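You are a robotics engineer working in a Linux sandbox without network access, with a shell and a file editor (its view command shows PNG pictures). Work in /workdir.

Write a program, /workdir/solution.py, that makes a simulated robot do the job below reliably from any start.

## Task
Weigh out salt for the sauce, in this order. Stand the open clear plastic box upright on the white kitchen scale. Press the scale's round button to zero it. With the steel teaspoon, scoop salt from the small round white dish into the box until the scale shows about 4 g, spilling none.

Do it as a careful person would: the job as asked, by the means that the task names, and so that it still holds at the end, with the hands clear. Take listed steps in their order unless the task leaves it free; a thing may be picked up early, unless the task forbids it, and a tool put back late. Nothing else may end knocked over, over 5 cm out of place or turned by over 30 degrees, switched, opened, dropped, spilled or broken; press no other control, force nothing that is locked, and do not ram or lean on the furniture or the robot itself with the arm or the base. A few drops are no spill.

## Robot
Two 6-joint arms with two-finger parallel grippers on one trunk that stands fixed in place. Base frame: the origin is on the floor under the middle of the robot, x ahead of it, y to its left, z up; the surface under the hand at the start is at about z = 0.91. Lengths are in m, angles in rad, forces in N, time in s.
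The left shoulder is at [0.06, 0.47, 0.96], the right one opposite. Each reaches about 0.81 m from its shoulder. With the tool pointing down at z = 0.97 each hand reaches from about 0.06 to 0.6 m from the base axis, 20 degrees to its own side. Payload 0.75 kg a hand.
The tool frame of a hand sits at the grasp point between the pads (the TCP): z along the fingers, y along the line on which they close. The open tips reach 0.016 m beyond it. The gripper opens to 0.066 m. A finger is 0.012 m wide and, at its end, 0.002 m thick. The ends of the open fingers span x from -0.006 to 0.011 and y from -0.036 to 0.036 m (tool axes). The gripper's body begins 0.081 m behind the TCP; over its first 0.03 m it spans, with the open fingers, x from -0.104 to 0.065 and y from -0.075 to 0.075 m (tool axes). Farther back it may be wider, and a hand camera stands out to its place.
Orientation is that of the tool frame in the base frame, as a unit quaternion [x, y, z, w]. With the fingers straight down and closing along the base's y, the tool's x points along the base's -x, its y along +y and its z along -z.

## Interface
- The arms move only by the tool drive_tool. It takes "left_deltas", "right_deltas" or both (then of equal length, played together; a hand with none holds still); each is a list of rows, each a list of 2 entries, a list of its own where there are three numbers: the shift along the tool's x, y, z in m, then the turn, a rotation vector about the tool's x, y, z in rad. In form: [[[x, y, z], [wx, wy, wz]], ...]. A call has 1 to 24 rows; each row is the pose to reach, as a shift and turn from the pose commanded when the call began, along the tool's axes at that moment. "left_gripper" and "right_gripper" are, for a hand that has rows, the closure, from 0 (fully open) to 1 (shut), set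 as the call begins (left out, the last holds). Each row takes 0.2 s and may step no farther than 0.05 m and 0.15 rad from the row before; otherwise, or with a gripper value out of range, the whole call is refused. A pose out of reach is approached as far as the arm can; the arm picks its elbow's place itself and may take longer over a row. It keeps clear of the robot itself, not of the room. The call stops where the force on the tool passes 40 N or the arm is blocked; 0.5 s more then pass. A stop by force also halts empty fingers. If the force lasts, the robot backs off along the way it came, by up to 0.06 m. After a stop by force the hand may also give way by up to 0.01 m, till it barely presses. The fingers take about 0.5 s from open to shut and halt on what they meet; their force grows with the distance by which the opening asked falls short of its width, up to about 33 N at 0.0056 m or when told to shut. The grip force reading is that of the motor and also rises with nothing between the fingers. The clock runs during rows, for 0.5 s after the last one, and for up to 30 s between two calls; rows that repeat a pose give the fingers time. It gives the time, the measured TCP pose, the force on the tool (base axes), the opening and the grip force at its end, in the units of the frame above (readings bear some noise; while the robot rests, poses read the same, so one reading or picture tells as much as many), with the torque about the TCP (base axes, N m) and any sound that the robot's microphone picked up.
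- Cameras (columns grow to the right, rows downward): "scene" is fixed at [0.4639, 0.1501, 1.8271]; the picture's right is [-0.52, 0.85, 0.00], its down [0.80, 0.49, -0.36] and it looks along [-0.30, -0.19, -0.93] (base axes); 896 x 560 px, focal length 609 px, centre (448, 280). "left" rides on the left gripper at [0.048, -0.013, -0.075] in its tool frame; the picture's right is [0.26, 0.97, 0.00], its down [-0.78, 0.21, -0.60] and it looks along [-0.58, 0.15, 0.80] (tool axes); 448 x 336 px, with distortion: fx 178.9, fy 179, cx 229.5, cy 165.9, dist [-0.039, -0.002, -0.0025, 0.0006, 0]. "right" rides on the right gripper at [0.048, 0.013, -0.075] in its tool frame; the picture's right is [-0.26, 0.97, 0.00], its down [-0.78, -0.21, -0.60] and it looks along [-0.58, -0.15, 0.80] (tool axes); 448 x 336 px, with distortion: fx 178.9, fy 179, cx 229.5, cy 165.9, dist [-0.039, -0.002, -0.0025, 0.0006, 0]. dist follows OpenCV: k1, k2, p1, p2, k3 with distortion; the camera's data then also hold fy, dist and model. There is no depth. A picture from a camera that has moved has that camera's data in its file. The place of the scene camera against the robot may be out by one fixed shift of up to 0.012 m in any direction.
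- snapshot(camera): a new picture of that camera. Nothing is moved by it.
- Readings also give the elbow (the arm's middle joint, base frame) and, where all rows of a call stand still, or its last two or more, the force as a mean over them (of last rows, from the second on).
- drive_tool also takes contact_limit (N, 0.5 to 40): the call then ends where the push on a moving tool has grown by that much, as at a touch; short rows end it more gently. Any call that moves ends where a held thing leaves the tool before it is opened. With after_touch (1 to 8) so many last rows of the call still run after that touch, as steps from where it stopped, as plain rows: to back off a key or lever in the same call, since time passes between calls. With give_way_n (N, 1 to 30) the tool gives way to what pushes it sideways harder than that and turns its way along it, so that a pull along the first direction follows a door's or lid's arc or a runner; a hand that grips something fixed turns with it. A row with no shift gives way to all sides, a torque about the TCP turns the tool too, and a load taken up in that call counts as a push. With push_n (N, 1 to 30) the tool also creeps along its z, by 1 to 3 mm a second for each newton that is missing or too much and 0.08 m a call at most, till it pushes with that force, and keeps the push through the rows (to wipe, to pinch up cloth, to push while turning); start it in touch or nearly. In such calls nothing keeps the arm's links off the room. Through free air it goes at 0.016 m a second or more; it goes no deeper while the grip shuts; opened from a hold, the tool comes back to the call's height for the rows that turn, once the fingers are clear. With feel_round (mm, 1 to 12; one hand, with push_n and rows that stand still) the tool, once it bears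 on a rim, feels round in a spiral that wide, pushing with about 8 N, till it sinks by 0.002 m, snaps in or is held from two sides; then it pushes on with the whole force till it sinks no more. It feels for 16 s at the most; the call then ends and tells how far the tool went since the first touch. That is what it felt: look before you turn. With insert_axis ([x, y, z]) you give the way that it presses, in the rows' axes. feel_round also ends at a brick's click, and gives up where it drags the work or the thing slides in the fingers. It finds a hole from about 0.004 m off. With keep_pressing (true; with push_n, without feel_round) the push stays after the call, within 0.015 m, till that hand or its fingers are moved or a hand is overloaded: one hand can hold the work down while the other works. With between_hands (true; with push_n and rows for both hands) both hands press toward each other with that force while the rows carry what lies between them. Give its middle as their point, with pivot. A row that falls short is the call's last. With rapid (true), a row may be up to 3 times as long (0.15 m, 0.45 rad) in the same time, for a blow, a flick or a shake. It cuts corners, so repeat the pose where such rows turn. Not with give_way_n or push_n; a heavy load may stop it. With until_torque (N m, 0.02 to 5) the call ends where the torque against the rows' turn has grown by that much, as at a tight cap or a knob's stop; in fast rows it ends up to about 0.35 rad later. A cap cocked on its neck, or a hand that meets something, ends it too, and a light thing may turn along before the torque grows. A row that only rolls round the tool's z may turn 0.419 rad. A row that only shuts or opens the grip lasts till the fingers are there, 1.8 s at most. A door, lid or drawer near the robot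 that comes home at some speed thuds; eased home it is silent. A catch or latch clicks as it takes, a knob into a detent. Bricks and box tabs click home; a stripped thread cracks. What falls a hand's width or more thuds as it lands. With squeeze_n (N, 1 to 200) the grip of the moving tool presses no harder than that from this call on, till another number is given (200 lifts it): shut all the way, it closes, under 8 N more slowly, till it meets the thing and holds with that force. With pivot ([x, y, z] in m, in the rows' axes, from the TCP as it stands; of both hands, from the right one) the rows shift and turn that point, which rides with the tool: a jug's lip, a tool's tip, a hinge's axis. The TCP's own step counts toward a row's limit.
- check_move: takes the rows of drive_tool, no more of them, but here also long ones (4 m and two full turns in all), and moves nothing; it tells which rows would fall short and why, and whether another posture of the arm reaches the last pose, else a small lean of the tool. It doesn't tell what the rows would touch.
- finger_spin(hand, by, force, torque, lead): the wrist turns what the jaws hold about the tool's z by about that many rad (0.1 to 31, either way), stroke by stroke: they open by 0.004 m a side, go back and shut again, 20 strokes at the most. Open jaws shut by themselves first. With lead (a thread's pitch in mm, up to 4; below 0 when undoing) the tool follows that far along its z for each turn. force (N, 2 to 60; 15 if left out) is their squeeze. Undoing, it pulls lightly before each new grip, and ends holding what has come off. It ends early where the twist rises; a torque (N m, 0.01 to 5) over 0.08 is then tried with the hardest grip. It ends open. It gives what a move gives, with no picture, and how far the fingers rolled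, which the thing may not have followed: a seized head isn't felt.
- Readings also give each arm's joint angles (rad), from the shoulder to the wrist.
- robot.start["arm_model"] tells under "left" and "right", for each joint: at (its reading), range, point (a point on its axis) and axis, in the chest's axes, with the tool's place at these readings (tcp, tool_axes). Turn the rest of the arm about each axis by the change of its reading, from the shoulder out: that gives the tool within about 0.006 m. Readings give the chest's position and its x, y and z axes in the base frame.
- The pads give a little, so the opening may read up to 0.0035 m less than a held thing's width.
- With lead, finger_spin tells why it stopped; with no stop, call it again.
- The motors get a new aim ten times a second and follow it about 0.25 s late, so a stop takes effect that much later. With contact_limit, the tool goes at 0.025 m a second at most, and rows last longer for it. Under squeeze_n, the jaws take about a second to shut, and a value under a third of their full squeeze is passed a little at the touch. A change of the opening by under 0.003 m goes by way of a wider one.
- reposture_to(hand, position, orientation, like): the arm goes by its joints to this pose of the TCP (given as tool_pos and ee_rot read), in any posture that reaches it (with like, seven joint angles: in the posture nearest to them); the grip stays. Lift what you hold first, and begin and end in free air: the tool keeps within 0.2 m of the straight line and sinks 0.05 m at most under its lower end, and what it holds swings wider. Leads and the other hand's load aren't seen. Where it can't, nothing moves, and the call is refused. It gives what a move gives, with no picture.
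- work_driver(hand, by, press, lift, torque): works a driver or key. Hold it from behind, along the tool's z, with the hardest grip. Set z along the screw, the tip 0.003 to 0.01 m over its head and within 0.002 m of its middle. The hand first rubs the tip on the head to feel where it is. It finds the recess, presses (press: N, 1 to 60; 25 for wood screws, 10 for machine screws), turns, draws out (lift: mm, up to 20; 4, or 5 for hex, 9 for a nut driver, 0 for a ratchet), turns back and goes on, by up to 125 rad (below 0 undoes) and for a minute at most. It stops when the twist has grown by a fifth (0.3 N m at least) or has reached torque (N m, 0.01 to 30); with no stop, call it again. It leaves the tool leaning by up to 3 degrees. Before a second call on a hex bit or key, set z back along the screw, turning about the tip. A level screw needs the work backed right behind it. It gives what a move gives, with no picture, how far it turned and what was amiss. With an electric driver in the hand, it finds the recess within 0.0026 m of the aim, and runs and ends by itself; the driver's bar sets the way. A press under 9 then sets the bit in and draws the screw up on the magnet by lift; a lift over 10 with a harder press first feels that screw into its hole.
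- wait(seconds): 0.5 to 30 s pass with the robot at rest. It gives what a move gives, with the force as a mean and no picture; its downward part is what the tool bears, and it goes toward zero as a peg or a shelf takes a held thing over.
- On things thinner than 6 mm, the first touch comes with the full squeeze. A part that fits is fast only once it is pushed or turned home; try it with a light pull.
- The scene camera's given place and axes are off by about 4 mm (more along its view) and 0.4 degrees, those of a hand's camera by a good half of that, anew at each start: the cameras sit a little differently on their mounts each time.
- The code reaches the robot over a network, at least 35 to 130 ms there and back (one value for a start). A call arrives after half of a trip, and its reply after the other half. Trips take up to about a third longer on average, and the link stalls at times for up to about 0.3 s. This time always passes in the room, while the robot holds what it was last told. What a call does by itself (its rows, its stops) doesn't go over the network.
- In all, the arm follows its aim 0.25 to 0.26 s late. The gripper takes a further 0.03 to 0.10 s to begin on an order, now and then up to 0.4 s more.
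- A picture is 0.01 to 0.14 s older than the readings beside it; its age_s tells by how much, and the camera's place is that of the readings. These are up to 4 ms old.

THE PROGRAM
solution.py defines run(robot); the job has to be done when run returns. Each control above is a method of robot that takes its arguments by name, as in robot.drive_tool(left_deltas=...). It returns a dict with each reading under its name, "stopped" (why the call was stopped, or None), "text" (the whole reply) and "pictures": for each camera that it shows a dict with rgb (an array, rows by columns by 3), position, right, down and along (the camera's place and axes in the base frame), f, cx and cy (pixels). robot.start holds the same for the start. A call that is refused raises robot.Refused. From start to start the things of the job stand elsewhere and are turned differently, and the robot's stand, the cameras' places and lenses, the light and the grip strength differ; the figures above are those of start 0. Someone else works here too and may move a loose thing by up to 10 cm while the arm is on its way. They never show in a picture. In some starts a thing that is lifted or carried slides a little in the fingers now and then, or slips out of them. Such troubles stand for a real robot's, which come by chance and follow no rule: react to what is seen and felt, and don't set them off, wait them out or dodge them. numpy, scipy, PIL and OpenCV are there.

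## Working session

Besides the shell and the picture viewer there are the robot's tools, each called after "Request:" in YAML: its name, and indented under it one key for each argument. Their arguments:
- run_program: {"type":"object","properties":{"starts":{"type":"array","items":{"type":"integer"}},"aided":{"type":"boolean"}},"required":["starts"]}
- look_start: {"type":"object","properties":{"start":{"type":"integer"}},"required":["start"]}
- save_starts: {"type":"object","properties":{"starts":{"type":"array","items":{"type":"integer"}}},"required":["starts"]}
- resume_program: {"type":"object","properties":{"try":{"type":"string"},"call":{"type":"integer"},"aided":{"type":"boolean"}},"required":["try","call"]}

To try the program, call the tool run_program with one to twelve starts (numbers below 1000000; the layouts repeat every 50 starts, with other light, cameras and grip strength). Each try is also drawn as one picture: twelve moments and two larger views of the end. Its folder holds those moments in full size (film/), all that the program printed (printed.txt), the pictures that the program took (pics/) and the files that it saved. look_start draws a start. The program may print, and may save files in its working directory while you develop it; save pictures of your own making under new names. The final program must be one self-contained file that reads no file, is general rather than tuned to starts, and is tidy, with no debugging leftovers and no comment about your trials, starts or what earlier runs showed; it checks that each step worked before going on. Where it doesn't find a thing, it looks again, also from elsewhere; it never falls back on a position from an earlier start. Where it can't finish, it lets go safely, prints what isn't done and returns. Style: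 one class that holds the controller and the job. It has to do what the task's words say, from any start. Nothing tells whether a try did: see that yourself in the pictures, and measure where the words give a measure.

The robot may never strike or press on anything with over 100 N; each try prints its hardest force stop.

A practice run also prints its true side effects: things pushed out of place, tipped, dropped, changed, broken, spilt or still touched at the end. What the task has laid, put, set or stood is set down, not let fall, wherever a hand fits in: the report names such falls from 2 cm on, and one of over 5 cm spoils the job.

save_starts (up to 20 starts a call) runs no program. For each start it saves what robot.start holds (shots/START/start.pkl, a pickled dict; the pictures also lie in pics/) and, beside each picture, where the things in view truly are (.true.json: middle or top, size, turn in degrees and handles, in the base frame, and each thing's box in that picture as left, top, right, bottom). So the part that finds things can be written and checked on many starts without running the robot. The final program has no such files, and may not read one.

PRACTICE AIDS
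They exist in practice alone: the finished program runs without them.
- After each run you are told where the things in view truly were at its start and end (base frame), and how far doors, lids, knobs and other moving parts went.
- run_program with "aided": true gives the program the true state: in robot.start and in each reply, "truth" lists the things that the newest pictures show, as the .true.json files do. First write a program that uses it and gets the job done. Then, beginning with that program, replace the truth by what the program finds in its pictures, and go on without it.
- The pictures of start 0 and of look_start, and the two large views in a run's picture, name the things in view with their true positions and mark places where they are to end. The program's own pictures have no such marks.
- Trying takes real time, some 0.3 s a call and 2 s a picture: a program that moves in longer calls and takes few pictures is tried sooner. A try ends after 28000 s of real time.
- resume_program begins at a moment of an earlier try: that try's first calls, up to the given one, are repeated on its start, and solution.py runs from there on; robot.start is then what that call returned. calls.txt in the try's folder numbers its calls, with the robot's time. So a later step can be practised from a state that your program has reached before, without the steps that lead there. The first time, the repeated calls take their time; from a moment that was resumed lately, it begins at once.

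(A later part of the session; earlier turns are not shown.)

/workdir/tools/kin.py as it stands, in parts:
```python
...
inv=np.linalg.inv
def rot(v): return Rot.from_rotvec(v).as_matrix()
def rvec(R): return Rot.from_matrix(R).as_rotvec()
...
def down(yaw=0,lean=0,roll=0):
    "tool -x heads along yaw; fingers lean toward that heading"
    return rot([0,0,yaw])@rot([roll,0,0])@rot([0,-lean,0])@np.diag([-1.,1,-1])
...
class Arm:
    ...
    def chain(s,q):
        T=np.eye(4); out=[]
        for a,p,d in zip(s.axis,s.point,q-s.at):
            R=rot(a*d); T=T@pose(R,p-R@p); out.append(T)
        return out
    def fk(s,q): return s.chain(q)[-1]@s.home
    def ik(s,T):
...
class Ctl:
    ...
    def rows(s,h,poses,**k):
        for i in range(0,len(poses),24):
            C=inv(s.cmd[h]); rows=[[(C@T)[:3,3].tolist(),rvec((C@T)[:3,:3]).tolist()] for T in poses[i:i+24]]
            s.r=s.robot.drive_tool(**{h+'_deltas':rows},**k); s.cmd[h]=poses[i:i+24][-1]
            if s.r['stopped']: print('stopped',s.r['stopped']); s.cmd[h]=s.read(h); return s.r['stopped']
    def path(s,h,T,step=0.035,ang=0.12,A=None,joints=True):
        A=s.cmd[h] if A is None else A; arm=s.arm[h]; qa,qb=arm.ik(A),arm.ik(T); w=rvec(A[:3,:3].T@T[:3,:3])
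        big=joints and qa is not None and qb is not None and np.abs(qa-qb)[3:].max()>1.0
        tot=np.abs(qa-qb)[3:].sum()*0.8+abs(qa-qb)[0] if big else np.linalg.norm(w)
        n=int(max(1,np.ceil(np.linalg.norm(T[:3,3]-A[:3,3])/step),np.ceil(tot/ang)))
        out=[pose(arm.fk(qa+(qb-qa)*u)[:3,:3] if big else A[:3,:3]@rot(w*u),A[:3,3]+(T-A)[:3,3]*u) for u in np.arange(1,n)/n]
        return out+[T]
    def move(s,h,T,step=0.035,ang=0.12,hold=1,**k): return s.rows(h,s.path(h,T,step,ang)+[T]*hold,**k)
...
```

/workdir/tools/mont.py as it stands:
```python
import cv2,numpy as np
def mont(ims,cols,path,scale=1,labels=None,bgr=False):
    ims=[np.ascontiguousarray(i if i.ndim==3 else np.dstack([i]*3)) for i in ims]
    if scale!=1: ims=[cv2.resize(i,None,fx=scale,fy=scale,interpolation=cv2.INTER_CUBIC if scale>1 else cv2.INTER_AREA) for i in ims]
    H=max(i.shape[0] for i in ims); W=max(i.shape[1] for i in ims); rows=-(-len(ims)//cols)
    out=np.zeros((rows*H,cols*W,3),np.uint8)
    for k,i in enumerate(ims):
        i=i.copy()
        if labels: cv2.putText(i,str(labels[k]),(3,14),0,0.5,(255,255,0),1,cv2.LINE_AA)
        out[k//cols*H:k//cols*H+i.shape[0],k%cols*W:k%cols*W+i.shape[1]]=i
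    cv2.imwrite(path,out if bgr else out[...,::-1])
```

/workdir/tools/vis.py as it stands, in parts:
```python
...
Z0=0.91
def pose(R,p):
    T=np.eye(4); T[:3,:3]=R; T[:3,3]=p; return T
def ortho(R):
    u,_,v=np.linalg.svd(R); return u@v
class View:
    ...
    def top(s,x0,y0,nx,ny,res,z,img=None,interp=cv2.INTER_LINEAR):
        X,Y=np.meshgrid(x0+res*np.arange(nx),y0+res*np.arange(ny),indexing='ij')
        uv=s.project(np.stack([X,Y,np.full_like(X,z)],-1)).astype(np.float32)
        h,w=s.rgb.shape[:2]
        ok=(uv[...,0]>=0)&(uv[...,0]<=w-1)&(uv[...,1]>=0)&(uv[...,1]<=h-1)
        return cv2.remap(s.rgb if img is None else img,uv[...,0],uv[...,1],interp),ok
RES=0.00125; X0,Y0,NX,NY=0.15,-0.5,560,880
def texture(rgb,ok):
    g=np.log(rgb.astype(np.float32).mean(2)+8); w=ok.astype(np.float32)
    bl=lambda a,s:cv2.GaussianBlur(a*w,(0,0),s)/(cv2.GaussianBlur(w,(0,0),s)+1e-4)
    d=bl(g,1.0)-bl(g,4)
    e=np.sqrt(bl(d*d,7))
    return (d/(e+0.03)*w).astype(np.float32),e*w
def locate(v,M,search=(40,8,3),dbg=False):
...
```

View /workdir/tmp/a.png

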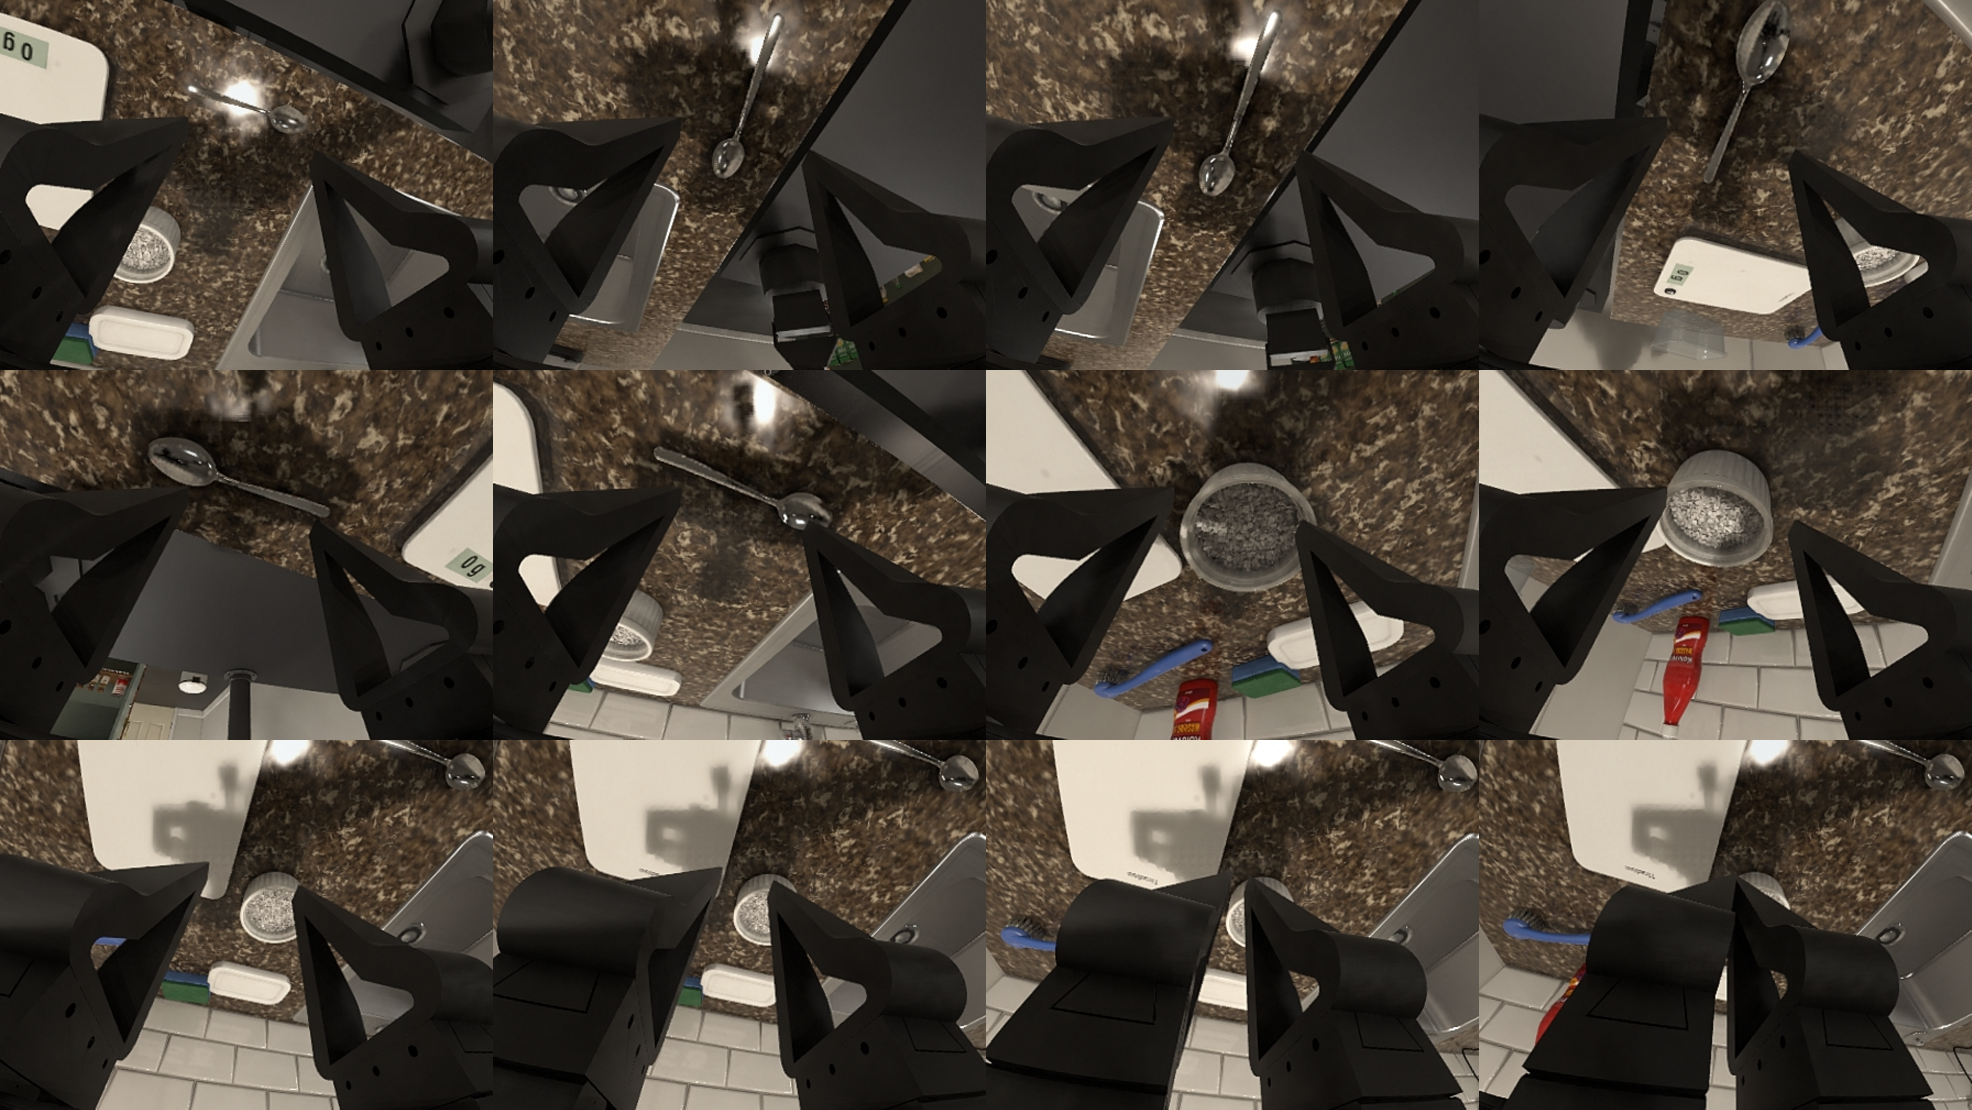

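```bash
cd /workdir; cat > tools/t2.py <<'E'
import sys,pickle,time; sys.path.insert(0,'/workdir/tools')
from vis import *
from kin import *
out={}
for run in ('004_start1','004_start4','004_start9'):
    st,log=pickle.load(open(f'runs/{run}/log.pkl','rb'))
    sv=View(log[0]['pic']); im,ok=sv.top(X0,Y0,NX,NY,RES,Z0); M,_=texture(im,ok)
    for l in log:
        if l['cam']=='scene': continue
        v=View(l['pic']); l['loc']=locate(v,M); l['T']=v.T; l['given']=v.given
    pickle.dump((st,log),open(f'tmp/{run}.pkl','wb'))
    print([l['loc'][0] if l['loc'] else None for l in log if l['cam']!='scene'])
E
python3 tools/t2.py | sed 's/np.int64//g'
cat > tools/t3.py <<'E'
import sys,pickle,time; sys.path.insert(0,'/workdir/tools')
from vis import *
from kin import *
from scipy.optimize import least_squares
np.set_printoptions(precision=2,suppress=True,linewidth=170)
def X(v): return pose(rot(v[3:]),v[:3])
for run in ('004_start1','004_start4','004_start9'):
  st,log=pickle.load(open(f'tmp/{run}.pkl','rb'))
  for h in('left','right'):
    a=Arm(st,h); L=[l for l in log if l['cam']==h and l['loc'] and l['loc'][0]>60]
    qs=[np.array(l['r'][h+'_joint angles'])[J] for l in L]
    rd=[pose(Rot.from_quat(l['r'][h+'_ee_rot']).as_matrix(),l['r'][h+'_tool_pos']) for l in L]
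    mounts=[inv(r)@l['given'] for r,l in zip(rd,L)]
    mount=pose(ortho(np.mean([m[:3,:3] for m in mounts],0)),np.mean([m[:3,3] for m in mounts],0))
    if run.endswith('1') and h=='left':
      for l,r,q in zip(L,rd,qs):
        t=l['T']@inv(l['given'])@r
        print(l['tag'],q,'dp',(t-r)[:3,3]*1000,'dr',np.degrees(rvec(t[:3,:3]@r[:3,:3].T)),'drtool',np.degrees(rvec(r[:3,:3].T@t[:3,:3])),'cmd',(r-l['cmd'][h])[:3,3]*1000,np.degrees(np.linalg.norm(rvec(r[:3,:3].T@l['cmd'][h][:3,:3]))).round(1))
    def grav(q):
        ch=a.chain(q); P=[(ch[1]@np.r_[(a.point[1]+a.point[2])/2,1])[:3],(ch[2]@np.r_[(a.point[2]+a.point[4])/2,1])[:3],(ch[5]@np.r_[a.point[4]*.55+a.home[:3,3]*.45,1])[:3]]
        g=np.zeros(6)
        for j in range(6):
            ax=ch[j][:3,:3]@a.axis[j]; pt=(ch[j]@np.r_[a.point[j],1])[:3]
            for k,(p,m) in enumerate(zip(P,(0.8,0.9,1.0))):
                if j<=(1,2,5)[k]: g[j]+=ax@np.cross(p-pt,[0,0,-9.8*m])
        return g
    G=[grav(q) for q in qs]
    for name,use in (('off',(1,0,0,0)),('off+tool',(1,1,0,0)),('off+tool+grav',(1,1,1,0)),('all+gain',(1,1,1,1))):
        def res(p,full=False):
            o=[]
            for l,q,g,r in zip(L,qs,G,rd):
                T=X(p[:6])@a.fk(q+p[6:12]+use[2]*p[18:24]*g+use[3]*p[24:30]*(q-a.at))@inv(a.fk(q))@r@X(p[12:18]*use[1])
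                t=l['T']@inv(mount)
                o.append(np.r_[(T-t)[:3,3]*1000,np.degrees(rvec(T[:3,:3]@t[:3,:3].T))*3])
            o=np.array(o)
            return o if full else np.r_[o.ravel(),p[:3]/.01,p[3:6]/.007,p[6:12]/.04,p[12:15]/.005,p[15:18]/.04,p[18:24]/.02,p[24:]/.03]
        p=least_squares(res,np.zeros(30)).x; o=res(p,True)
        print(run,h,name,len(L),'rms mm',np.sqrt((o[:,:3]**2).mean(0)),'deg',np.sqrt((o[:,3:]**2).mean(0))/3)
    print('   base',p[:3]*1000,np.degrees(p[3:6]),'off',np.degrees(p[6:12]),'tool',p[12:15]*1000,np.degrees(p[15:18]),'grav',np.degrees(p[18:24]),'gain',p[24:]*100)
E
python3 tools/t3.py
```

```text
[(72), (229), (325), (338), (195), (103), (308), (278), (252), (161), (274), (202), (309), (128), (206), (250), (168), (143), (168), (217), (205), (117), (142), (99), (29), None, (33), (241), None, None, (220), (182), (124), (114), (109), (252), (130), (217), (224), (259), (127), (200), (228), (338), (278), (192), (334), (291), (93), (256), (214), (224), (304), (328), (224), (269), (135), (302), (250), (224), (219), (221)]
[(81), (163), (184), (207), (136), (58), (165), (202), (139), (79), (143), (186), (174), (81), (121), (136), (130), (52), (143), (136), (96), (57), (124), (17), (11), (51), (50), (63), (39), (186), (159), (149), (148), (144), (212), (96), (164), (181), (196), (82), (157), (223), (297), (279), (144), (326), (193), (80), (232), (157), (197), (240), (263), (228), (232), (86), (246), (232), (213), (181), (160)]
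[(82), (187), (214), (241), (108), (135), (235), (255), (174), (173), (201), (187), (207), (116), (164), (151), (154), (67), (122), (182), (105), (98), (155), (101), (80), (73), (18), (105), (98), (57), (214), (194), (164), (171), (196), (240), (130), (182), (218), (199), (117), (178), (203), (285), (242), (152), (295), (246), (107), (235), (198), (202), (279), (288), (195), (241), (100), (273), (250), (202), (204), (188)]
cal [0.45 0.1  1.47 0.06 1.56 0.68] dp [ 3.61 -0.86  0.18] dr [ 5.84 -2.56 -1.41] drtool [-5.14 -3.75  1.46] cmd [-5.2   4.56  2.07] 0.6
cal [ 0.63  0.23  1.26  0.02  1.83 -0.25] dp [ 6.5  -5.75  0.21] dr [ 5.27 -3.51 -0.94] drtool [-6.12  1.86 -0.23] cmd [-0.34  1.67  1.94] 0.8
cal [ 1.04  0.3   1.06 -0.24  1.57 -0.3 ] dp [  6.28 -12.21   5.25] dr [ 3.36 -4.99 -0.17] drtool [-5.57  1.74  1.45] cmd [-2.06  2.21  2.07] 0.2
cal [ 0.61  0.47  0.85 -0.26  1.65 -1.08] dp [  3.93 -10.98   6.03] dr [ 5.04 -3.22  0.1 ] drtool [-2.89  5.15  0.96] cmd [-2.36 -0.14  1.3 ] 0.9
cal [ 0.88 -0.08  1.67  0.02  1.22 -0.75] dp [ 6.05 -9.5   0.13] dr [ 4.18 -4.56 -1.61] drtool [-3.65  3.88  3.53] cmd [ 2.59 -0.88 -8.35] 0.8
cal [0.63 0.1  1.34 0.11 1.89 1.46] dp [ 3.07 -2.14 -0.7 ] dr [ 5.35 -3.3  -0.68] drtool [-1.3  -6.16 -0.55] cmd [-1.64  1.71  2.24] 0.7
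cal [ 1.11  0.33  1.03 -0.29  1.39  0.69] dp [  4.59 -10.74   5.69] dr [ 3.13 -5.25 -0.09] drtool [-4.37 -3.49  2.47] cmd [-1.39  2.83  1.78] 0.3
cal [ 1.14  0.59  0.65 -0.4   1.63  1.23] dp [ 1.39 -9.36  6.49] dr [ 3.02 -5.03  0.74] drtool [-2.07 -5.46  0.99] cmd [-0.99  1.47  3.94] 0.3
cal [0.71 0.27 1.1  0.12 1.9  0.71] dp [ 4.59 -5.03 -2.33] dr [ 5.04 -4.05 -0.26] drtool [-5.12 -3.91 -0.61] cmd [ 4.95 -3.2  -8.3 ] 0.7
cal [ 0.95  0.02  1.56 -0.26  1.47  1.32] dp [ 5.7  -6.39  5.29] dr [ 4.14 -4.92 -1.46] drtool [-1.63 -6.02  2.14] cmd [ 1.3  -1.65 -5.33] 1.2
cal [ 0.48  0.56  0.6   0.25  1.84 -0.24] dp [ 4.54 -8.26 -4.41] dr [ 5.18 -2.54  1.08] drtool [-5.56  1.84 -0.39] cmd [-1.11  1.06  2.08] 0.5
cal [ 0.47  0.26  1.13  0.14  1.75 -0.73] dp [ 5.11 -6.68 -2.54] dr [ 5.54 -2.65 -0.35] drtool [-4.33  4.36  0.31] cmd [ 1.37 -1.21 -8.52] 1.6
cal [ 1.02  0.5   0.84 -0.05  1.81 -0.29] dp [  6.27 -11.68   0.3 ] dr [ 3.47 -4.88  0.09] drtool [-5.64  2.03 -0.07] cmd [-0.64  0.13  3.7 ] 0.3
cal [ 0.66  0.08  1.51 -0.14  1.35  1.5 ] dp [ 2.81 -3.98  3.  ] dr [ 5.35 -3.65 -1.48] drtool [-0.63 -5.99  2.79] cmd [ 0.37 -3.33 -8.  ] 1.5
cal [ 1.    0.41  1.03 -0.26  1.83  0.6 ] dp [ 5.74 -8.88  5.63] dr [ 3.74 -5.1  -0.63] drtool [-5.26 -3.57 -0.07] cmd [-0.92  1.75  1.85] 0.7
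cal [ 0.65  0.21  1.28 -0.1   1.44 -0.95] dp [ 5.31 -9.83  2.97] dr [ 5.07 -3.56 -0.92] drtool [-3.3   4.81  2.27] cmd [ 2.24 -1.89 -8.42] 1.6
cal [ 0.45 -0.23  1.72  0.17  1.42 -0.33] dp [ 4.65 -2.68 -1.55] dr [ 5.85 -2.7  -0.92] drtool [-5.65  2.26  2.32] cmd [ 1.94 -0.57 -3.06] 1.0
cal [ 0.7  -0.04  1.77  0.23  0.85 -0.18] dp [ 1.84 -9.1  -3.79] dr [ 4.87 -3.85 -2.37] drtool [-3.91  1.21  5.24] cmd [-0.33  2.96  5.46] 0.5
cal [ 0.64  0.11  1.49  0.03  1.51 -0.1 ] dp [ 6.75 -4.27  0.52] dr [ 5.28 -3.58 -1.59] drtool [-6.25  0.93  1.83] cmd [-1.59  0.06  2.98] 0.8
cal [ 0.9   0.17  1.32  0.21  1.29 -0.7 ] dp [  4.86 -11.02  -4.12] dr [ 4.08 -4.53 -0.9 ] drtool [-3.72  3.98  2.87] cmd [-1.48  4.35  2.34] 0.3
cal [ 0.4   0.26  1.19  0.31  1.4  -0.45] dp [ 3.13 -6.63 -5.76] dr [ 5.77 -2.42 -0.6 ] drtool [-5.03  2.94  2.35] cmd [-2.28  1.59  2.85] 0.6
cal [ 0.72 -0.1   1.63 -0.17  1.67  1.51] dp [ 4.39 -2.9   4.5 ] dr [ 5.22 -4.02 -1.2 ] drtool [-0.58 -6.62  0.84] cmd [ 2.85 -2.26 -3.3 ] 0.8
close [ 0.47  0.32  1.29  0.01  1.52 -2.02] dp [ 2.42 -8.6   0.2 ] dr [ 5.64 -2.48 -1.62] drtool [3.01 5.36 1.66] cmd [ 1.3 -1.5  5.2] 0.7
close [ 0.47  0.32  1.39  0.01  1.42 -2.02] dp [ 2.29 -8.63 -0.1 ] dr [ 5.58 -2.44 -2.23] drtool [2.99 5.29 2.27] cmd [-0.7 -0.3  5.7] 0.7
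close [0.82 0.31 1.25 0.23 1.78 0.84] dp [ 4.68 -4.31 -5.33] dr [ 4.7  -4.44 -1.35] drtool [-4.88 -4.44 -0.05] cmd [ 0.2 -0.6  6.8] 0.6
grip [ 0.9   0.78  0.27 -0.01  2.06  0.78] dp [-1.51 -6.14 -3.65] dr [ 3.64 -3.84  2.1 ] drtool [-4.13 -3.44 -1.88] cmd [-15.1  14.4   4.4] 7.1
grip [ 0.9   0.84  0.2  -0.01  2.09  0.78] dp [-0.29 -6.64  1.18] dr [ 3.02 -4.58  1.76] drtool [-3.54 -4.2  -1.72] cmd [-12.3  11.4 -12.2] 6.6
grip [ 0.9   0.84  0.2  -0.01  2.09  0.78] dp [-0.43 -6.24 -3.25] dr [ 3.8  -4.09  1.58] drtool [-4.26 -3.62 -1.56] cmd [-12.5  11.5 -15.1] 6.6
grip [ 0.9   0.84  0.2  -0.01  2.09  0.78] dp [-0.37 -6.11 -3.31] dr [ 3.8  -4.12  1.54] drtool [-4.26 -3.65 -1.52] cmd [-12.4  11.6 -14.6] 6.6
grip [ 0.9   0.84  0.2  -0.01  2.09  0.78] dp [-0.43 -6.21 -3.14] dr [ 3.85 -4.15  1.54] drtool [-4.3  -3.69 -1.51] cmd [-12.3  11.2 -14.1] 6.5
004_start1 left off 30 rms mm [1.86 2.08 0.96] deg [0.19 0.15 0.18]
004_start1 left off+tool 30 rms mm [0.76 0.7  0.9 ] deg [0.18 0.13 0.12]
004_start1 left off+tool+grav 30 rms mm [0.75 0.67 0.87] deg [0.17 0.14 0.12]
004_start1 left all+gain 30 rms mm [0.6  0.46 0.84] deg [0.18 0.14 0.12]
   base [-3.35 -2.15  0.27] [ 0.49 -0.11 -0.  ] off [ 1.48  1.68 -0.89 -5.89  0.3   0.15] tool [-1.    3.28  0.53] [-0.01 -0.12 -0.02] grav [ 0.   -0.08 -0.06 -0.12  1.12  0.  ] gain [-0.44  1.29  1.37 -0.04  1.83 -0.04]
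004_start1 right off 27 rms mm [1.23 1.03 0.53] deg [0.09 0.07 0.09]
004_start1 right off+tool 27 rms mm [0.28 0.3  0.28] deg [0.06 0.07 0.07]
004_start1 right off+tool+grav 27 rms mm [0.27 0.3  0.26] deg [0.06 0.07 0.07]
004_start1 right all+gain 27 rms mm [0.19 0.21 0.2 ] deg [0.05 0.07 0.07]
   base [-0.53 -8.03  2.99] [0.12 0.23 0.  ] off [ 0.74  0.36 -0.47 -1.54  2.28  2.22] tool [-1.71  0.38  3.36] [-0.09 -0.05  2.27] grav [ 0.    0.01 -0.13 -0.    0.66 -0.  ] gain [ 0.2   0.6   0.88 -0.12  0.9  -0.  ]
004_start4 left off 26 rms mm [1.86 2.84 0.81] deg [1.   0.56 0.07]
004_start4 left off+tool 26 rms mm [1.55 2.43 0.8 ] deg [0.87 0.59 0.1 ]
004_start4 left off+tool+grav 26 rms mm [1.56 2.4  0.81] deg [0.87 0.56 0.1 ]
004_start4 left all+gain 26 rms mm [1.55 2.38 0.73] deg [0.86 0.57 0.11]
   base [-22.33  -3.44  -3.22] [0.21 0.73 0.29] off [-0.19 -1.67  2.14  1.03 -3.32  0.45] tool [ 1.88  1.49 -6.96] [ 0.32 -0.59 -0.89] grav [-0.    0.07 -0.3  -0.09 -0.95 -0.  ] gain [-0.14 -1.37 -0.67  0.1  -0.79 -0.3 ]
004_start4 right off 27 rms mm [0.47 0.42 0.44] deg [0.11 0.16 0.08]
004_start4 right off+tool 27 rms mm [0.27 0.27 0.41] deg [0.09 0.08 0.07]
004_start4 right off+tool+grav 27 rms mm [0.27 0.26 0.39] deg [0.09 0.08 0.07]
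004_start4 right all+gain 27 rms mm [0.25 0.22 0.39] deg [0.09 0.08 0.07]
   base [-2.29 -1.89  2.14] [ 0.11 -0.07 -0.05] off [-0.44 -0.59  0.34  1.21 -0.49  0.04] tool [-0.1  -0.17 -2.03] [0.12 0.14 0.1 ] grav [-0.    0.05  0.06  0.03  0.02 -0.  ] gain [ 0.27 -0.19  0.1   0.    0.14  0.05]
004_start9 left off 33 rms mm [1.16 1.92 0.49] deg [0.1  0.09 0.07]
004_start9 left off+tool 33 rms mm [0.29 0.33 0.23] deg [0.08 0.08 0.06]
004_start9 left off+tool+grav 33 rms mm [0.29 0.33 0.22] deg [0.08 0.08 0.06]
004_start9 left all+gain 33 rms mm [0.27 0.3  0.22] deg [0.08 0.09 0.06]
   base [ 5.31 -2.63 -0.95] [ 0.07 -0.28 -0.05] off [-0.67 -0.28  0.48  0.47 -0.62  3.25] tool [-2.87  1.26 -1.62] [ 0.02  0.07 -3.18] grav [-0.    0.03 -0.03 -0.05 -0.14 -0.  ] gain [ 0.3  -0.45 -0.18  0.08 -0.23  0.03]
004_start9 right off 27 rms mm [1.57 1.8  0.97] deg [0.16 0.16 0.22]
004_start9 right off+tool 27 rms mm [0.79 0.88 0.87] deg [0.14 0.1  0.18]
004_start9 right off+tool+grav 27 rms mm [0.78 0.9  0.85] deg [0.11 0.1  0.17]
004_start9 right all+gain 27 rms mm [0.67 0.71 0.82] deg [0.1  0.11 0.15]
   base [ 17.84 -16.47  -0.06] [-0.57 -0.53  0.24] off [ 0.96  2.93 -1.31 -3.    1.53  1.51] tool [-2.33 -0.95  1.14] [ 0.18 -0.08  1.8 ] grav [-0.   -0.15  0.   -0.13  1.42  0.  ] gain [-0.94  1.94  1.33  0.35  2.14  0.01]
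```

```bash
cd /workdir; cat > tools/t4.py <<'E'
import sys,pickle,time; sys.path.insert(0,'/workdir/tools')
from vis import *
from kin import *
from mont import *
np.set_printoptions(precision=2,suppress=True,linewidth=170)
for run in ('004_start1','004_start4','004_start9'):
  st,log=pickle.load(open(f'tmp/{run}.pkl','rb'))
  for h in('left','right'):
    a=Arm(st,h); L=[l for l in log if l['cam']==h and l['tag']=='cal']
    qc=np.array([a.ik(l['cmd'][h]) for l in L]); q=np.array([np.array(l['r'][h+'_joint angles'])[J] for l in L])
    # last direction along the cartesian path
    D=[]
    for l0,l1 in zip(L[:-1],L[1:]):
        c=Ctl.__new__(Ctl); c.arm={h:a}; c.cmd=l0['cmd']; P=[l0['cmd'][h]]+c.path(h,l1['cmd'][h]); D.append(a.ik(P[-1])-a.ik(P[-2]))
    D=np.array(D); e=np.degrees(q-qc)[1:]
    print(run,h)
    for j in range(6): print('  j',j,'+: %.2f +- %.2f   -: %.2f +- %.2f'%(e[D[:,j]>0,j].mean(),e[D[:,j]>0,j].std(),e[D[:,j]<0,j].mean(),e[D[:,j]<0,j].std()),end='')
    print()
st,log=pickle.load(open('tmp/004_start9.pkl','rb'))
ims=[]
for l in [l for l in log if l['tag']=='close'][:6]:
    v=View(l['pic']); v.T=l['T']; ims.append(v.top(0.291-0.035,0.196-0.09,280,720,0.00025,0.917,interp=cv2.INTER_CUBIC)[0])
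    ims[-1]=(255*(ims[-1]/255)**0.7).astype(np.uint8)
mont(ims,2,'tmp/a.png')
E
python3 tools/t4.py
```

```text
004_start1 left
  j 0 +: -0.19 +- 0.18   -: -0.22 +- 0.15  j 1 +: -0.61 +- 0.19   -: 1.13 +- 0.27  j 2 +: -0.24 +- 0.34   -: 0.40 +- 0.32  j 3 +: 0.20 +- 0.30   -: 0.41 +- 0.29  j 4 +: -0.08 +- 0.26   -: 0.28 +- 0.31  j 5 +: -0.43 +- 0.26   -: 0.05 +- 0.14
004_start1 right
  j 0 +: -0.16 +- 0.11   -: -0.02 +- 0.15  j 1 +: -0.37 +- 0.41   -: 1.34 +- 0.07  j 2 +: -0.12 +- 0.26   -: 0.49 +- 0.46  j 3 +: -0.03 +- 0.27   -: 0.11 +- 0.20  j 4 +: -0.21 +- 0.26   -: 0.08 +- 0.27  j 5 +: -0.30 +- 0.11   -: 0.03 +- 0.25
004_start4 left
  j 0 +: -0.23 +- 0.16   -: -0.20 +- 0.16  j 1 +: -0.54 +- 0.34   -: 0.92 +- 0.26  j 2 +: -0.11 +- 0.21   -: 0.26 +- 0.54  j 3 +: 0.20 +- 0.28   -: 0.43 +- 0.18  j 4 +: -0.10 +- 0.38   -: 0.22 +- 0.30  j 5 +: -0.47 +- 0.35   -: 0.09 +- 0.21
004_start4 right
  j 0 +: -0.19 +- 0.21   -: 0.13 +- 0.12  j 1 +: -0.43 +- 0.40   -: 1.47 +- 0.24  j 2 +: -0.30 +- 0.42   -: 0.76 +- 0.42  j 3 +: -0.19 +- 0.22   -: 0.01 +- 0.19  j 4 +: -0.16 +- 0.20   -: 0.24 +- 0.25  j 5 +: -0.30 +- 0.21   -: 0.24 +- 0.22
004_start9 left
  j 0 +: -0.28 +- 0.16   -: -0.24 +- 0.18  j 1 +: -0.77 +- 0.19   -: 1.13 +- 0.28  j 2 +: -0.23 +- 0.26   -: 0.51 +- 0.39  j 3 +: 0.24 +- 0.24   -: 0.40 +- 0.23  j 4 +: -0.27 +- 0.28   -: 0.22 +- 0.37  j 5 +: -0.52 +- 0.24   -: 0.09 +- 0.19
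004_start9 right
  j 0 +: -0.27 +- 0.15   -: -0.05 +- 0.12  j 1 +: -0.32 +- 0.51   -: 1.39 +- 0.13  j 2 +: -0.22 +- 0.24   -: 0.29 +- 0.69  j 3 +: -0.02 +- 0.23   -: 0.22 +- 0.20  j 4 +: 0.06 +- 0.21   -: 0.32 +- 0.32  j 5 +: -0.23 +- 0.24   -: 0.21 +- 0.20
```

View /workdir/tmp/a.png

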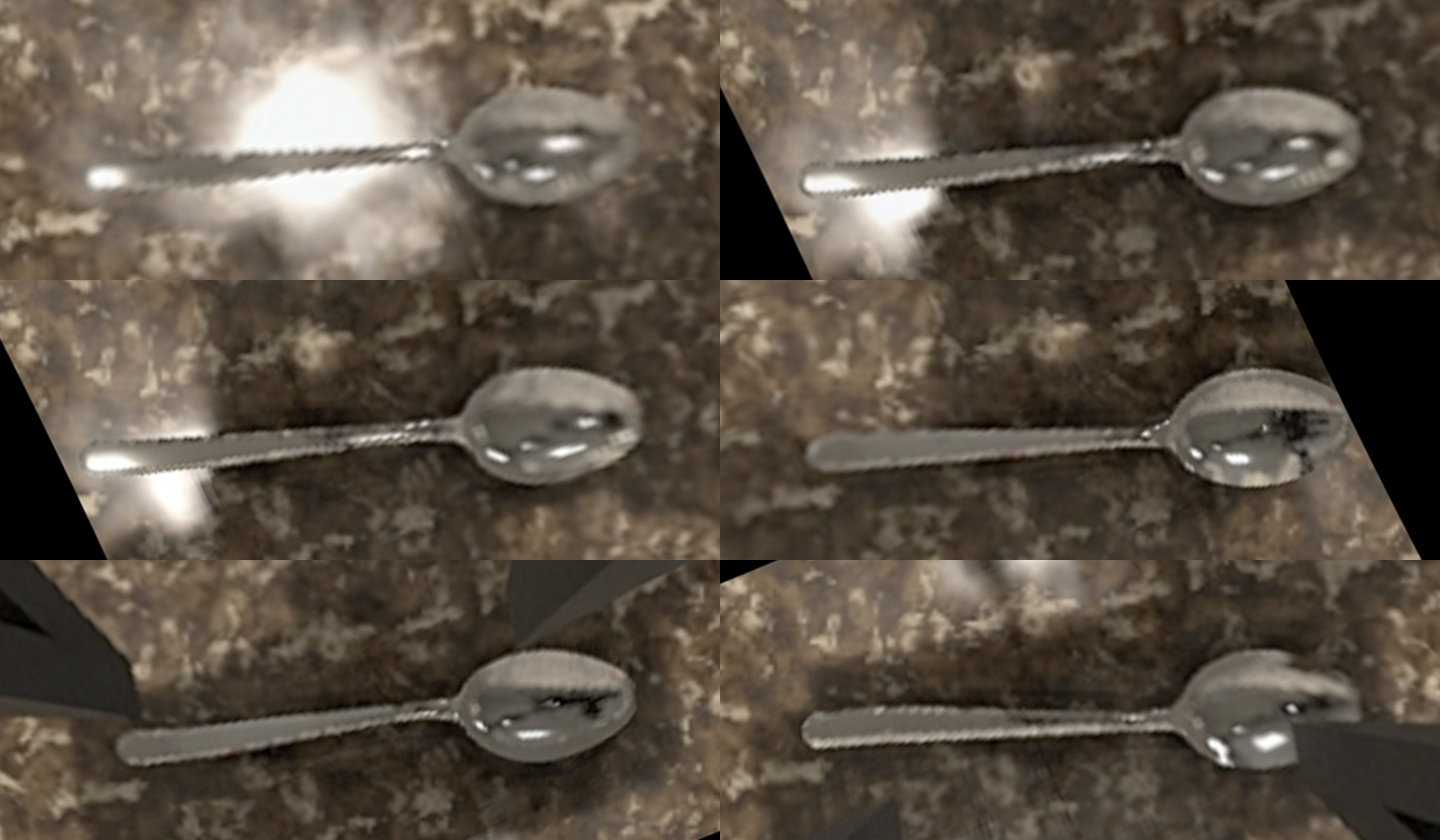

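```bash
cd /workdir; cat > solution.py <<'E'
import sys,pickle; sys.path.insert(0,'/workdir/tools')
from kin import *
def run(robot):
    c=Ctl(robot); h='left'; a=c.arm[h]; rec=[]
    def note(tag): rec.append((tag,c.r['t'],a.ik(c.cmd[h]),c.q(h),c.r[h+'_ft_force']))
    def loop(tag,n=8,st=0.5):
        q0=a.ik(c.cmd[h]); sg=np.array([1,-1,1,1,1,1])
        for k in list(range(1,n+1))+list(range(n-1,-1,-1)):
            c.rows(h,[a.fk(q0+sg*np.radians(st)*k)]); note(tag)
        for k in range(3): c.r=robot.wait(seconds=3); note(tag+'wait')
    c.move('right',pose(down(0),[0.27,-0.52,1.17]))
    c.r=robot.wait(seconds=1); note('start')
    T=pose(down(-0.8,0.5),[0.42,0.12,1.06])
    c.move(h,T); note('arr'); loop('A')
    c.move(h,pose(down(0),[0.3,0.3,1.12]))
    c.r=robot.reposture_to(hand=h,position=T[:3,3].tolist(),orientation=Rot.from_matrix(T[:3,:3]).as_quat().tolist()); c.cmd[h]=T; note('repo')
    for k in range(2): c.r=robot.wait(seconds=3); note('wait')
    loop('B')
    T=pose(down(-0.8,0.2),[0.28,0.25,1.04]); c.move(h,T); note('arr'); loop('C')
    pickle.dump(rec,open('log.pkl','wb'))
E
```

```text
(no output)
```

Request:
run_program:
  starts: [9]
  aided: true

```text
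start 9: the program ran to its end; ended at 95 s after 65 calls; force stops 0; side effects: none; picture: runs/005_start9/film.png
truly, at the start (base frame, m): food box middle [0.404, -0.255, 0.94], turned -29.0 degrees; kitchen scale pan top [0.418, -0.03, 0.928], turned -90.0 degrees; kitchen scale tare button middle [0.314, -0.085, 0.929], slid to -0.0 (shut 0.0, open 0.002); teaspoon middle [0.291, 0.196, 0.917], turned 93.0 degrees; salt dish middle [0.49, 0.124, 0.933], turned 165.0 degrees; kitchen scale middle [0.4, -0.03, 0.919], turned -90.0 degrees; top sink unit drawer middle [0.475, -0.08, 0.788], slid to 0.0 (shut 0.0, open 0.475); dish brush middle [0.648, -0.13, 0.93], turned -85.0 degrees
truly, at the end (base frame, m): food box middle [0.404, -0.255, 0.94], turned -29.0 degrees; kitchen scale pan top [0.418, -0.03, 0.928], turned -90.0 degrees; kitchen scale tare button middle [0.314, -0.085, 0.929], slid to -0.0 (shut 0.0, open 0.002); teaspoon middle [0.291, 0.196, 0.917], turned 93.0 degrees; salt dish middle [0.49, 0.124, 0.933], turned 165.0 degrees; kitchen scale middle [0.4, -0.03, 0.919], turned -90.0 degrees; lid middle [0.7, 0.15, 0.919], turned -90.0 degrees
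truly, parts that move: kitchen scale tare button slides from 0 (shut) to 2 (open) mm: -0 at the start, -0 to -0 on the way, -0 at the end; top sink unit drawer slides from 0 (shut) to 475 (open) mm: 0 at the start, 0 to 0 on the way, 0 at the end
```

```bash
cd /workdir; python3 - <<'E'
import pickle,glob,numpy as np
np.set_printoptions(precision=2,suppress=True,linewidth=170,formatter={'float':lambda x:'%5.2f'%x})
rec=pickle.load(open(sorted(glob.glob('runs/*_start9/log.pkl'))[-1],'rb'))
for tag,t,qc,q,f in rec: print('%-6s %5.1f'%(tag,t),np.degrees(q-qc),f)
E
```

```text
start    6.4 [-0.05  0.05 -0.22  0.01  0.09 -0.05] [-3.0, 3.5, -3.3]
arr     10.4 [ 0.10  1.55 -0.64  0.30  0.39  0.03] [14.3, -15.3, 5.6]
A       11.2 [-0.30  1.42 -0.62 -0.01  0.14 -0.22] [14.5, -13.0, 2.6]
A       12.0 [-0.28  1.52 -0.61  0.06  0.21 -0.26] [13.6, -11.2, 1.6]
A       12.9 [-0.32  1.21 -0.25  0.08 -0.18 -0.13] [14.8, -13.9, 4.3]
A       13.7 [-0.48  1.31 -0.35  0.50  0.01 -0.46] [14.1, -13.8, 3.6]
A       14.5 [-0.40  1.13 -0.05 -0.00 -0.37 -0.33] [14.2, -13.2, 3.6]
A       15.3 [-0.39  1.23 -0.26  0.19 -0.30 -0.37] [13.1, -13.2, 3.2]
A       16.1 [-0.37  1.04 -0.13  0.37 -0.06 -0.64] [12.9, -13.0, 3.7]
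A       16.9 [-0.07  1.14 -0.23 -0.01 -0.15 -0.23] [12.4, -12.6, 4.4]
A       17.7 [ 0.09  0.64  0.27  0.26  0.35  0.04] [-4.2, 3.1, -6.2]
A       18.5 [ 0.01  0.14  0.49  0.59  0.44 -0.26] [-6.9, 5.9, -4.5]
A       19.3 [-0.12 -0.36  0.36  0.57  0.43 -0.22] [-11.5, 9.7, -5.8]
A       20.2 [-0.08 -0.75  0.57  0.38  0.24 -0.06] [-11.7, 11.7, -6.1]
A       21.0 [-0.09 -0.45  0.09  0.48  0.74 -0.02] [-12.2, 11.3, -5.5]
A       21.8 [-0.11 -0.77  0.48  0.69  0.50 -0.15] [-10.9, 10.0, -4.7]
A       22.6 [-0.01 -0.87  0.58  0.45  0.19 -0.22] [-12.1, 10.0, -4.8]
A       23.4 [-0.08 -0.69  0.39  0.66  0.52 -0.06] [-11.7, 11.4, -5.3]
Await   27.0 [-0.20 -0.57  0.28  0.55  0.41 -0.23] [-7.7, 7.4, -3.1]
Await   30.6 [-0.20 -0.57  0.16  0.55  0.29 -0.23] [-7.9, 6.5, -1.8]
Await   34.2 [-0.20 -0.46  0.05  0.55  0.29 -0.23] [-5.7, 4.6, -1.6]
repo    38.2 [-0.19  0.23  0.68 -0.10  0.90  0.32] [-12.1, 12.2, -5.0]
wait    41.8 [-0.19  0.46  0.45  0.13  0.50  0.03] [-6.3, 7.2, -1.4]
wait    45.4 [-0.08  0.46  0.39  0.13  0.39  0.03] [-5.6, 4.8, -1.0]
B       46.2 [-0.12  0.96  0.06 -0.41 -0.09  0.18] [8.4, -7.8, 6.2]
B       47.0 [-0.22  1.46 -0.15 -0.05  0.04 -0.03] [7.9, -7.3, 3.7]
B       47.8 [ 0.08  1.96 -0.02 -0.55 -0.18  0.27] [12.2, -11.0, 4.0]
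B       48.5 [-0.08  2.34 -0.35 -0.31  0.24  0.17] [13.9, -13.3, 2.6]
B       49.4 [-0.12  2.44 -0.45 -0.35  0.20  0.13] [11.7, -10.7, 1.3]
B       50.1 [-0.27  2.26 -0.14 -0.04 -0.07 -0.14] [13.2, -13.1, 2.8]
B       50.9 [ 0.03  2.36 -0.36 -0.54  0.12  0.16] [11.9, -12.9, 1.9]
B       51.7 [-0.07  2.22 -0.46 -0.41  0.25  0.17] [12.6, -13.4, 3.4]
B       52.5 [ 0.09  1.61  0.04  0.20  0.63  0.16] [2.5, -2.9, -0.5]
B       53.3 [ 0.01  1.11  0.54  0.36  0.44 -0.03] [-2.9, 2.7, -2.8]
B       54.1 [ 0.11  0.61  0.58  0.05  0.60  0.07] [-8.8, 8.3, -6.0]
B       54.9 [ 0.10  0.23  0.68  0.27  0.24 -0.06] [-7.2, 6.5, -0.8]
B       55.7 [ 0.19  0.24  0.95  0.19  0.34  0.04] [-12.5, 11.2, -5.5]
B       56.7 [ 0.41  0.14  1.00 -0.34  0.21  0.37] [-11.7, 11.4, -4.1]
B       57.5 [ 0.22  0.33  0.46  0.05  0.71  0.18] [-12.2, 10.7, -6.9]
B       58.4 [-0.02  0.12  0.85  0.37  0.24 -0.12] [-12.2, 10.4, -5.8]
Bwait   62.0 [-0.02  0.35  0.56  0.15  0.29 -0.12] [-8.4, 10.2, -4.9]
Bwait   65.6 [-0.02  0.46  0.45  0.15  0.29 -0.12] [-7.4, 7.4, -3.6]
Bwait   69.2 [-0.02  0.46  0.39  0.09  0.29 -0.12] [-5.8, 6.4, -2.5]
arr     71.2 [-0.05  1.54 -0.49  0.16  0.09 -0.14] [11.0, -8.7, 3.8]
C       72.0 [ 0.01  1.69 -0.64 -0.10  0.30  0.00] [10.4, -9.5, 3.3]
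C       72.8 [ 0.03  1.79 -0.68 -0.31  0.03 -0.10] [10.2, -8.8, 2.8]
C       73.8 [-0.18  1.72 -0.55 -0.06  0.33 -0.31] [10.6, -9.6, 3.2]
C       74.6 [ 0.06  1.70 -0.37 -0.39 -0.17 -0.24] [10.4, -9.8, 2.8]
C       75.4 [-0.27  1.74 -0.47 -0.09  0.02 -0.51] [10.2, -9.0, 2.7]
C       76.2 [-0.25  1.50 -0.16 -0.19 -0.31 -0.15] [8.8, -9.4, 3.5]
C       77.0 [-0.18  1.60 -0.38 -0.40 -0.01  0.15] [10.3, -8.9, 3.9]
C       77.8 [-0.05  1.64 -0.36 -0.16  0.01  0.17] [9.8, -9.7, 3.5]
C       78.7 [ 0.34  1.03  0.25 -0.29  0.22  0.55] [2.7, -3.3, 0.1]
C       79.5 [-0.08  0.53  0.75  0.21  0.32  0.08] [-5.8, 4.1, -4.8]
C       80.3 [ 0.02  0.14  0.62  0.31  0.31  0.18] [-7.8, 7.6, -5.1]
C       81.1 [ 0.06  0.04  0.72  0.24  0.29  0.16] [-6.7, 6.2, -4.0]
C       81.9 [ 0.05 -0.06  0.71  0.22  0.39  0.26] [-7.5, 7.6, -4.9]
C       82.7 [-0.14 -0.16  0.75  0.32  0.43  0.07] [-9.5, 7.6, -5.5]
C       83.5 [ 0.36 -0.08  0.73 -0.10  0.53  0.06] [-9.2, 7.7, -4.6]
C       84.3 [ 0.06 -0.07  0.72  0.12  0.51 -0.13] [-9.3, 7.7, -4.4]
Cwait   87.9 [-0.06  0.05  0.54  0.12  0.51 -0.13] [-6.5, 6.6, -4.7]
Cwait   91.5 [-0.06  0.05  0.43  0.12  0.40 -0.24] [-5.0, 4.4, -1.8]
Cwait   95.0 [-0.06  0.10  0.32  0.12  0.40 -0.24] [-4.1, 4.4, -0.3]
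```

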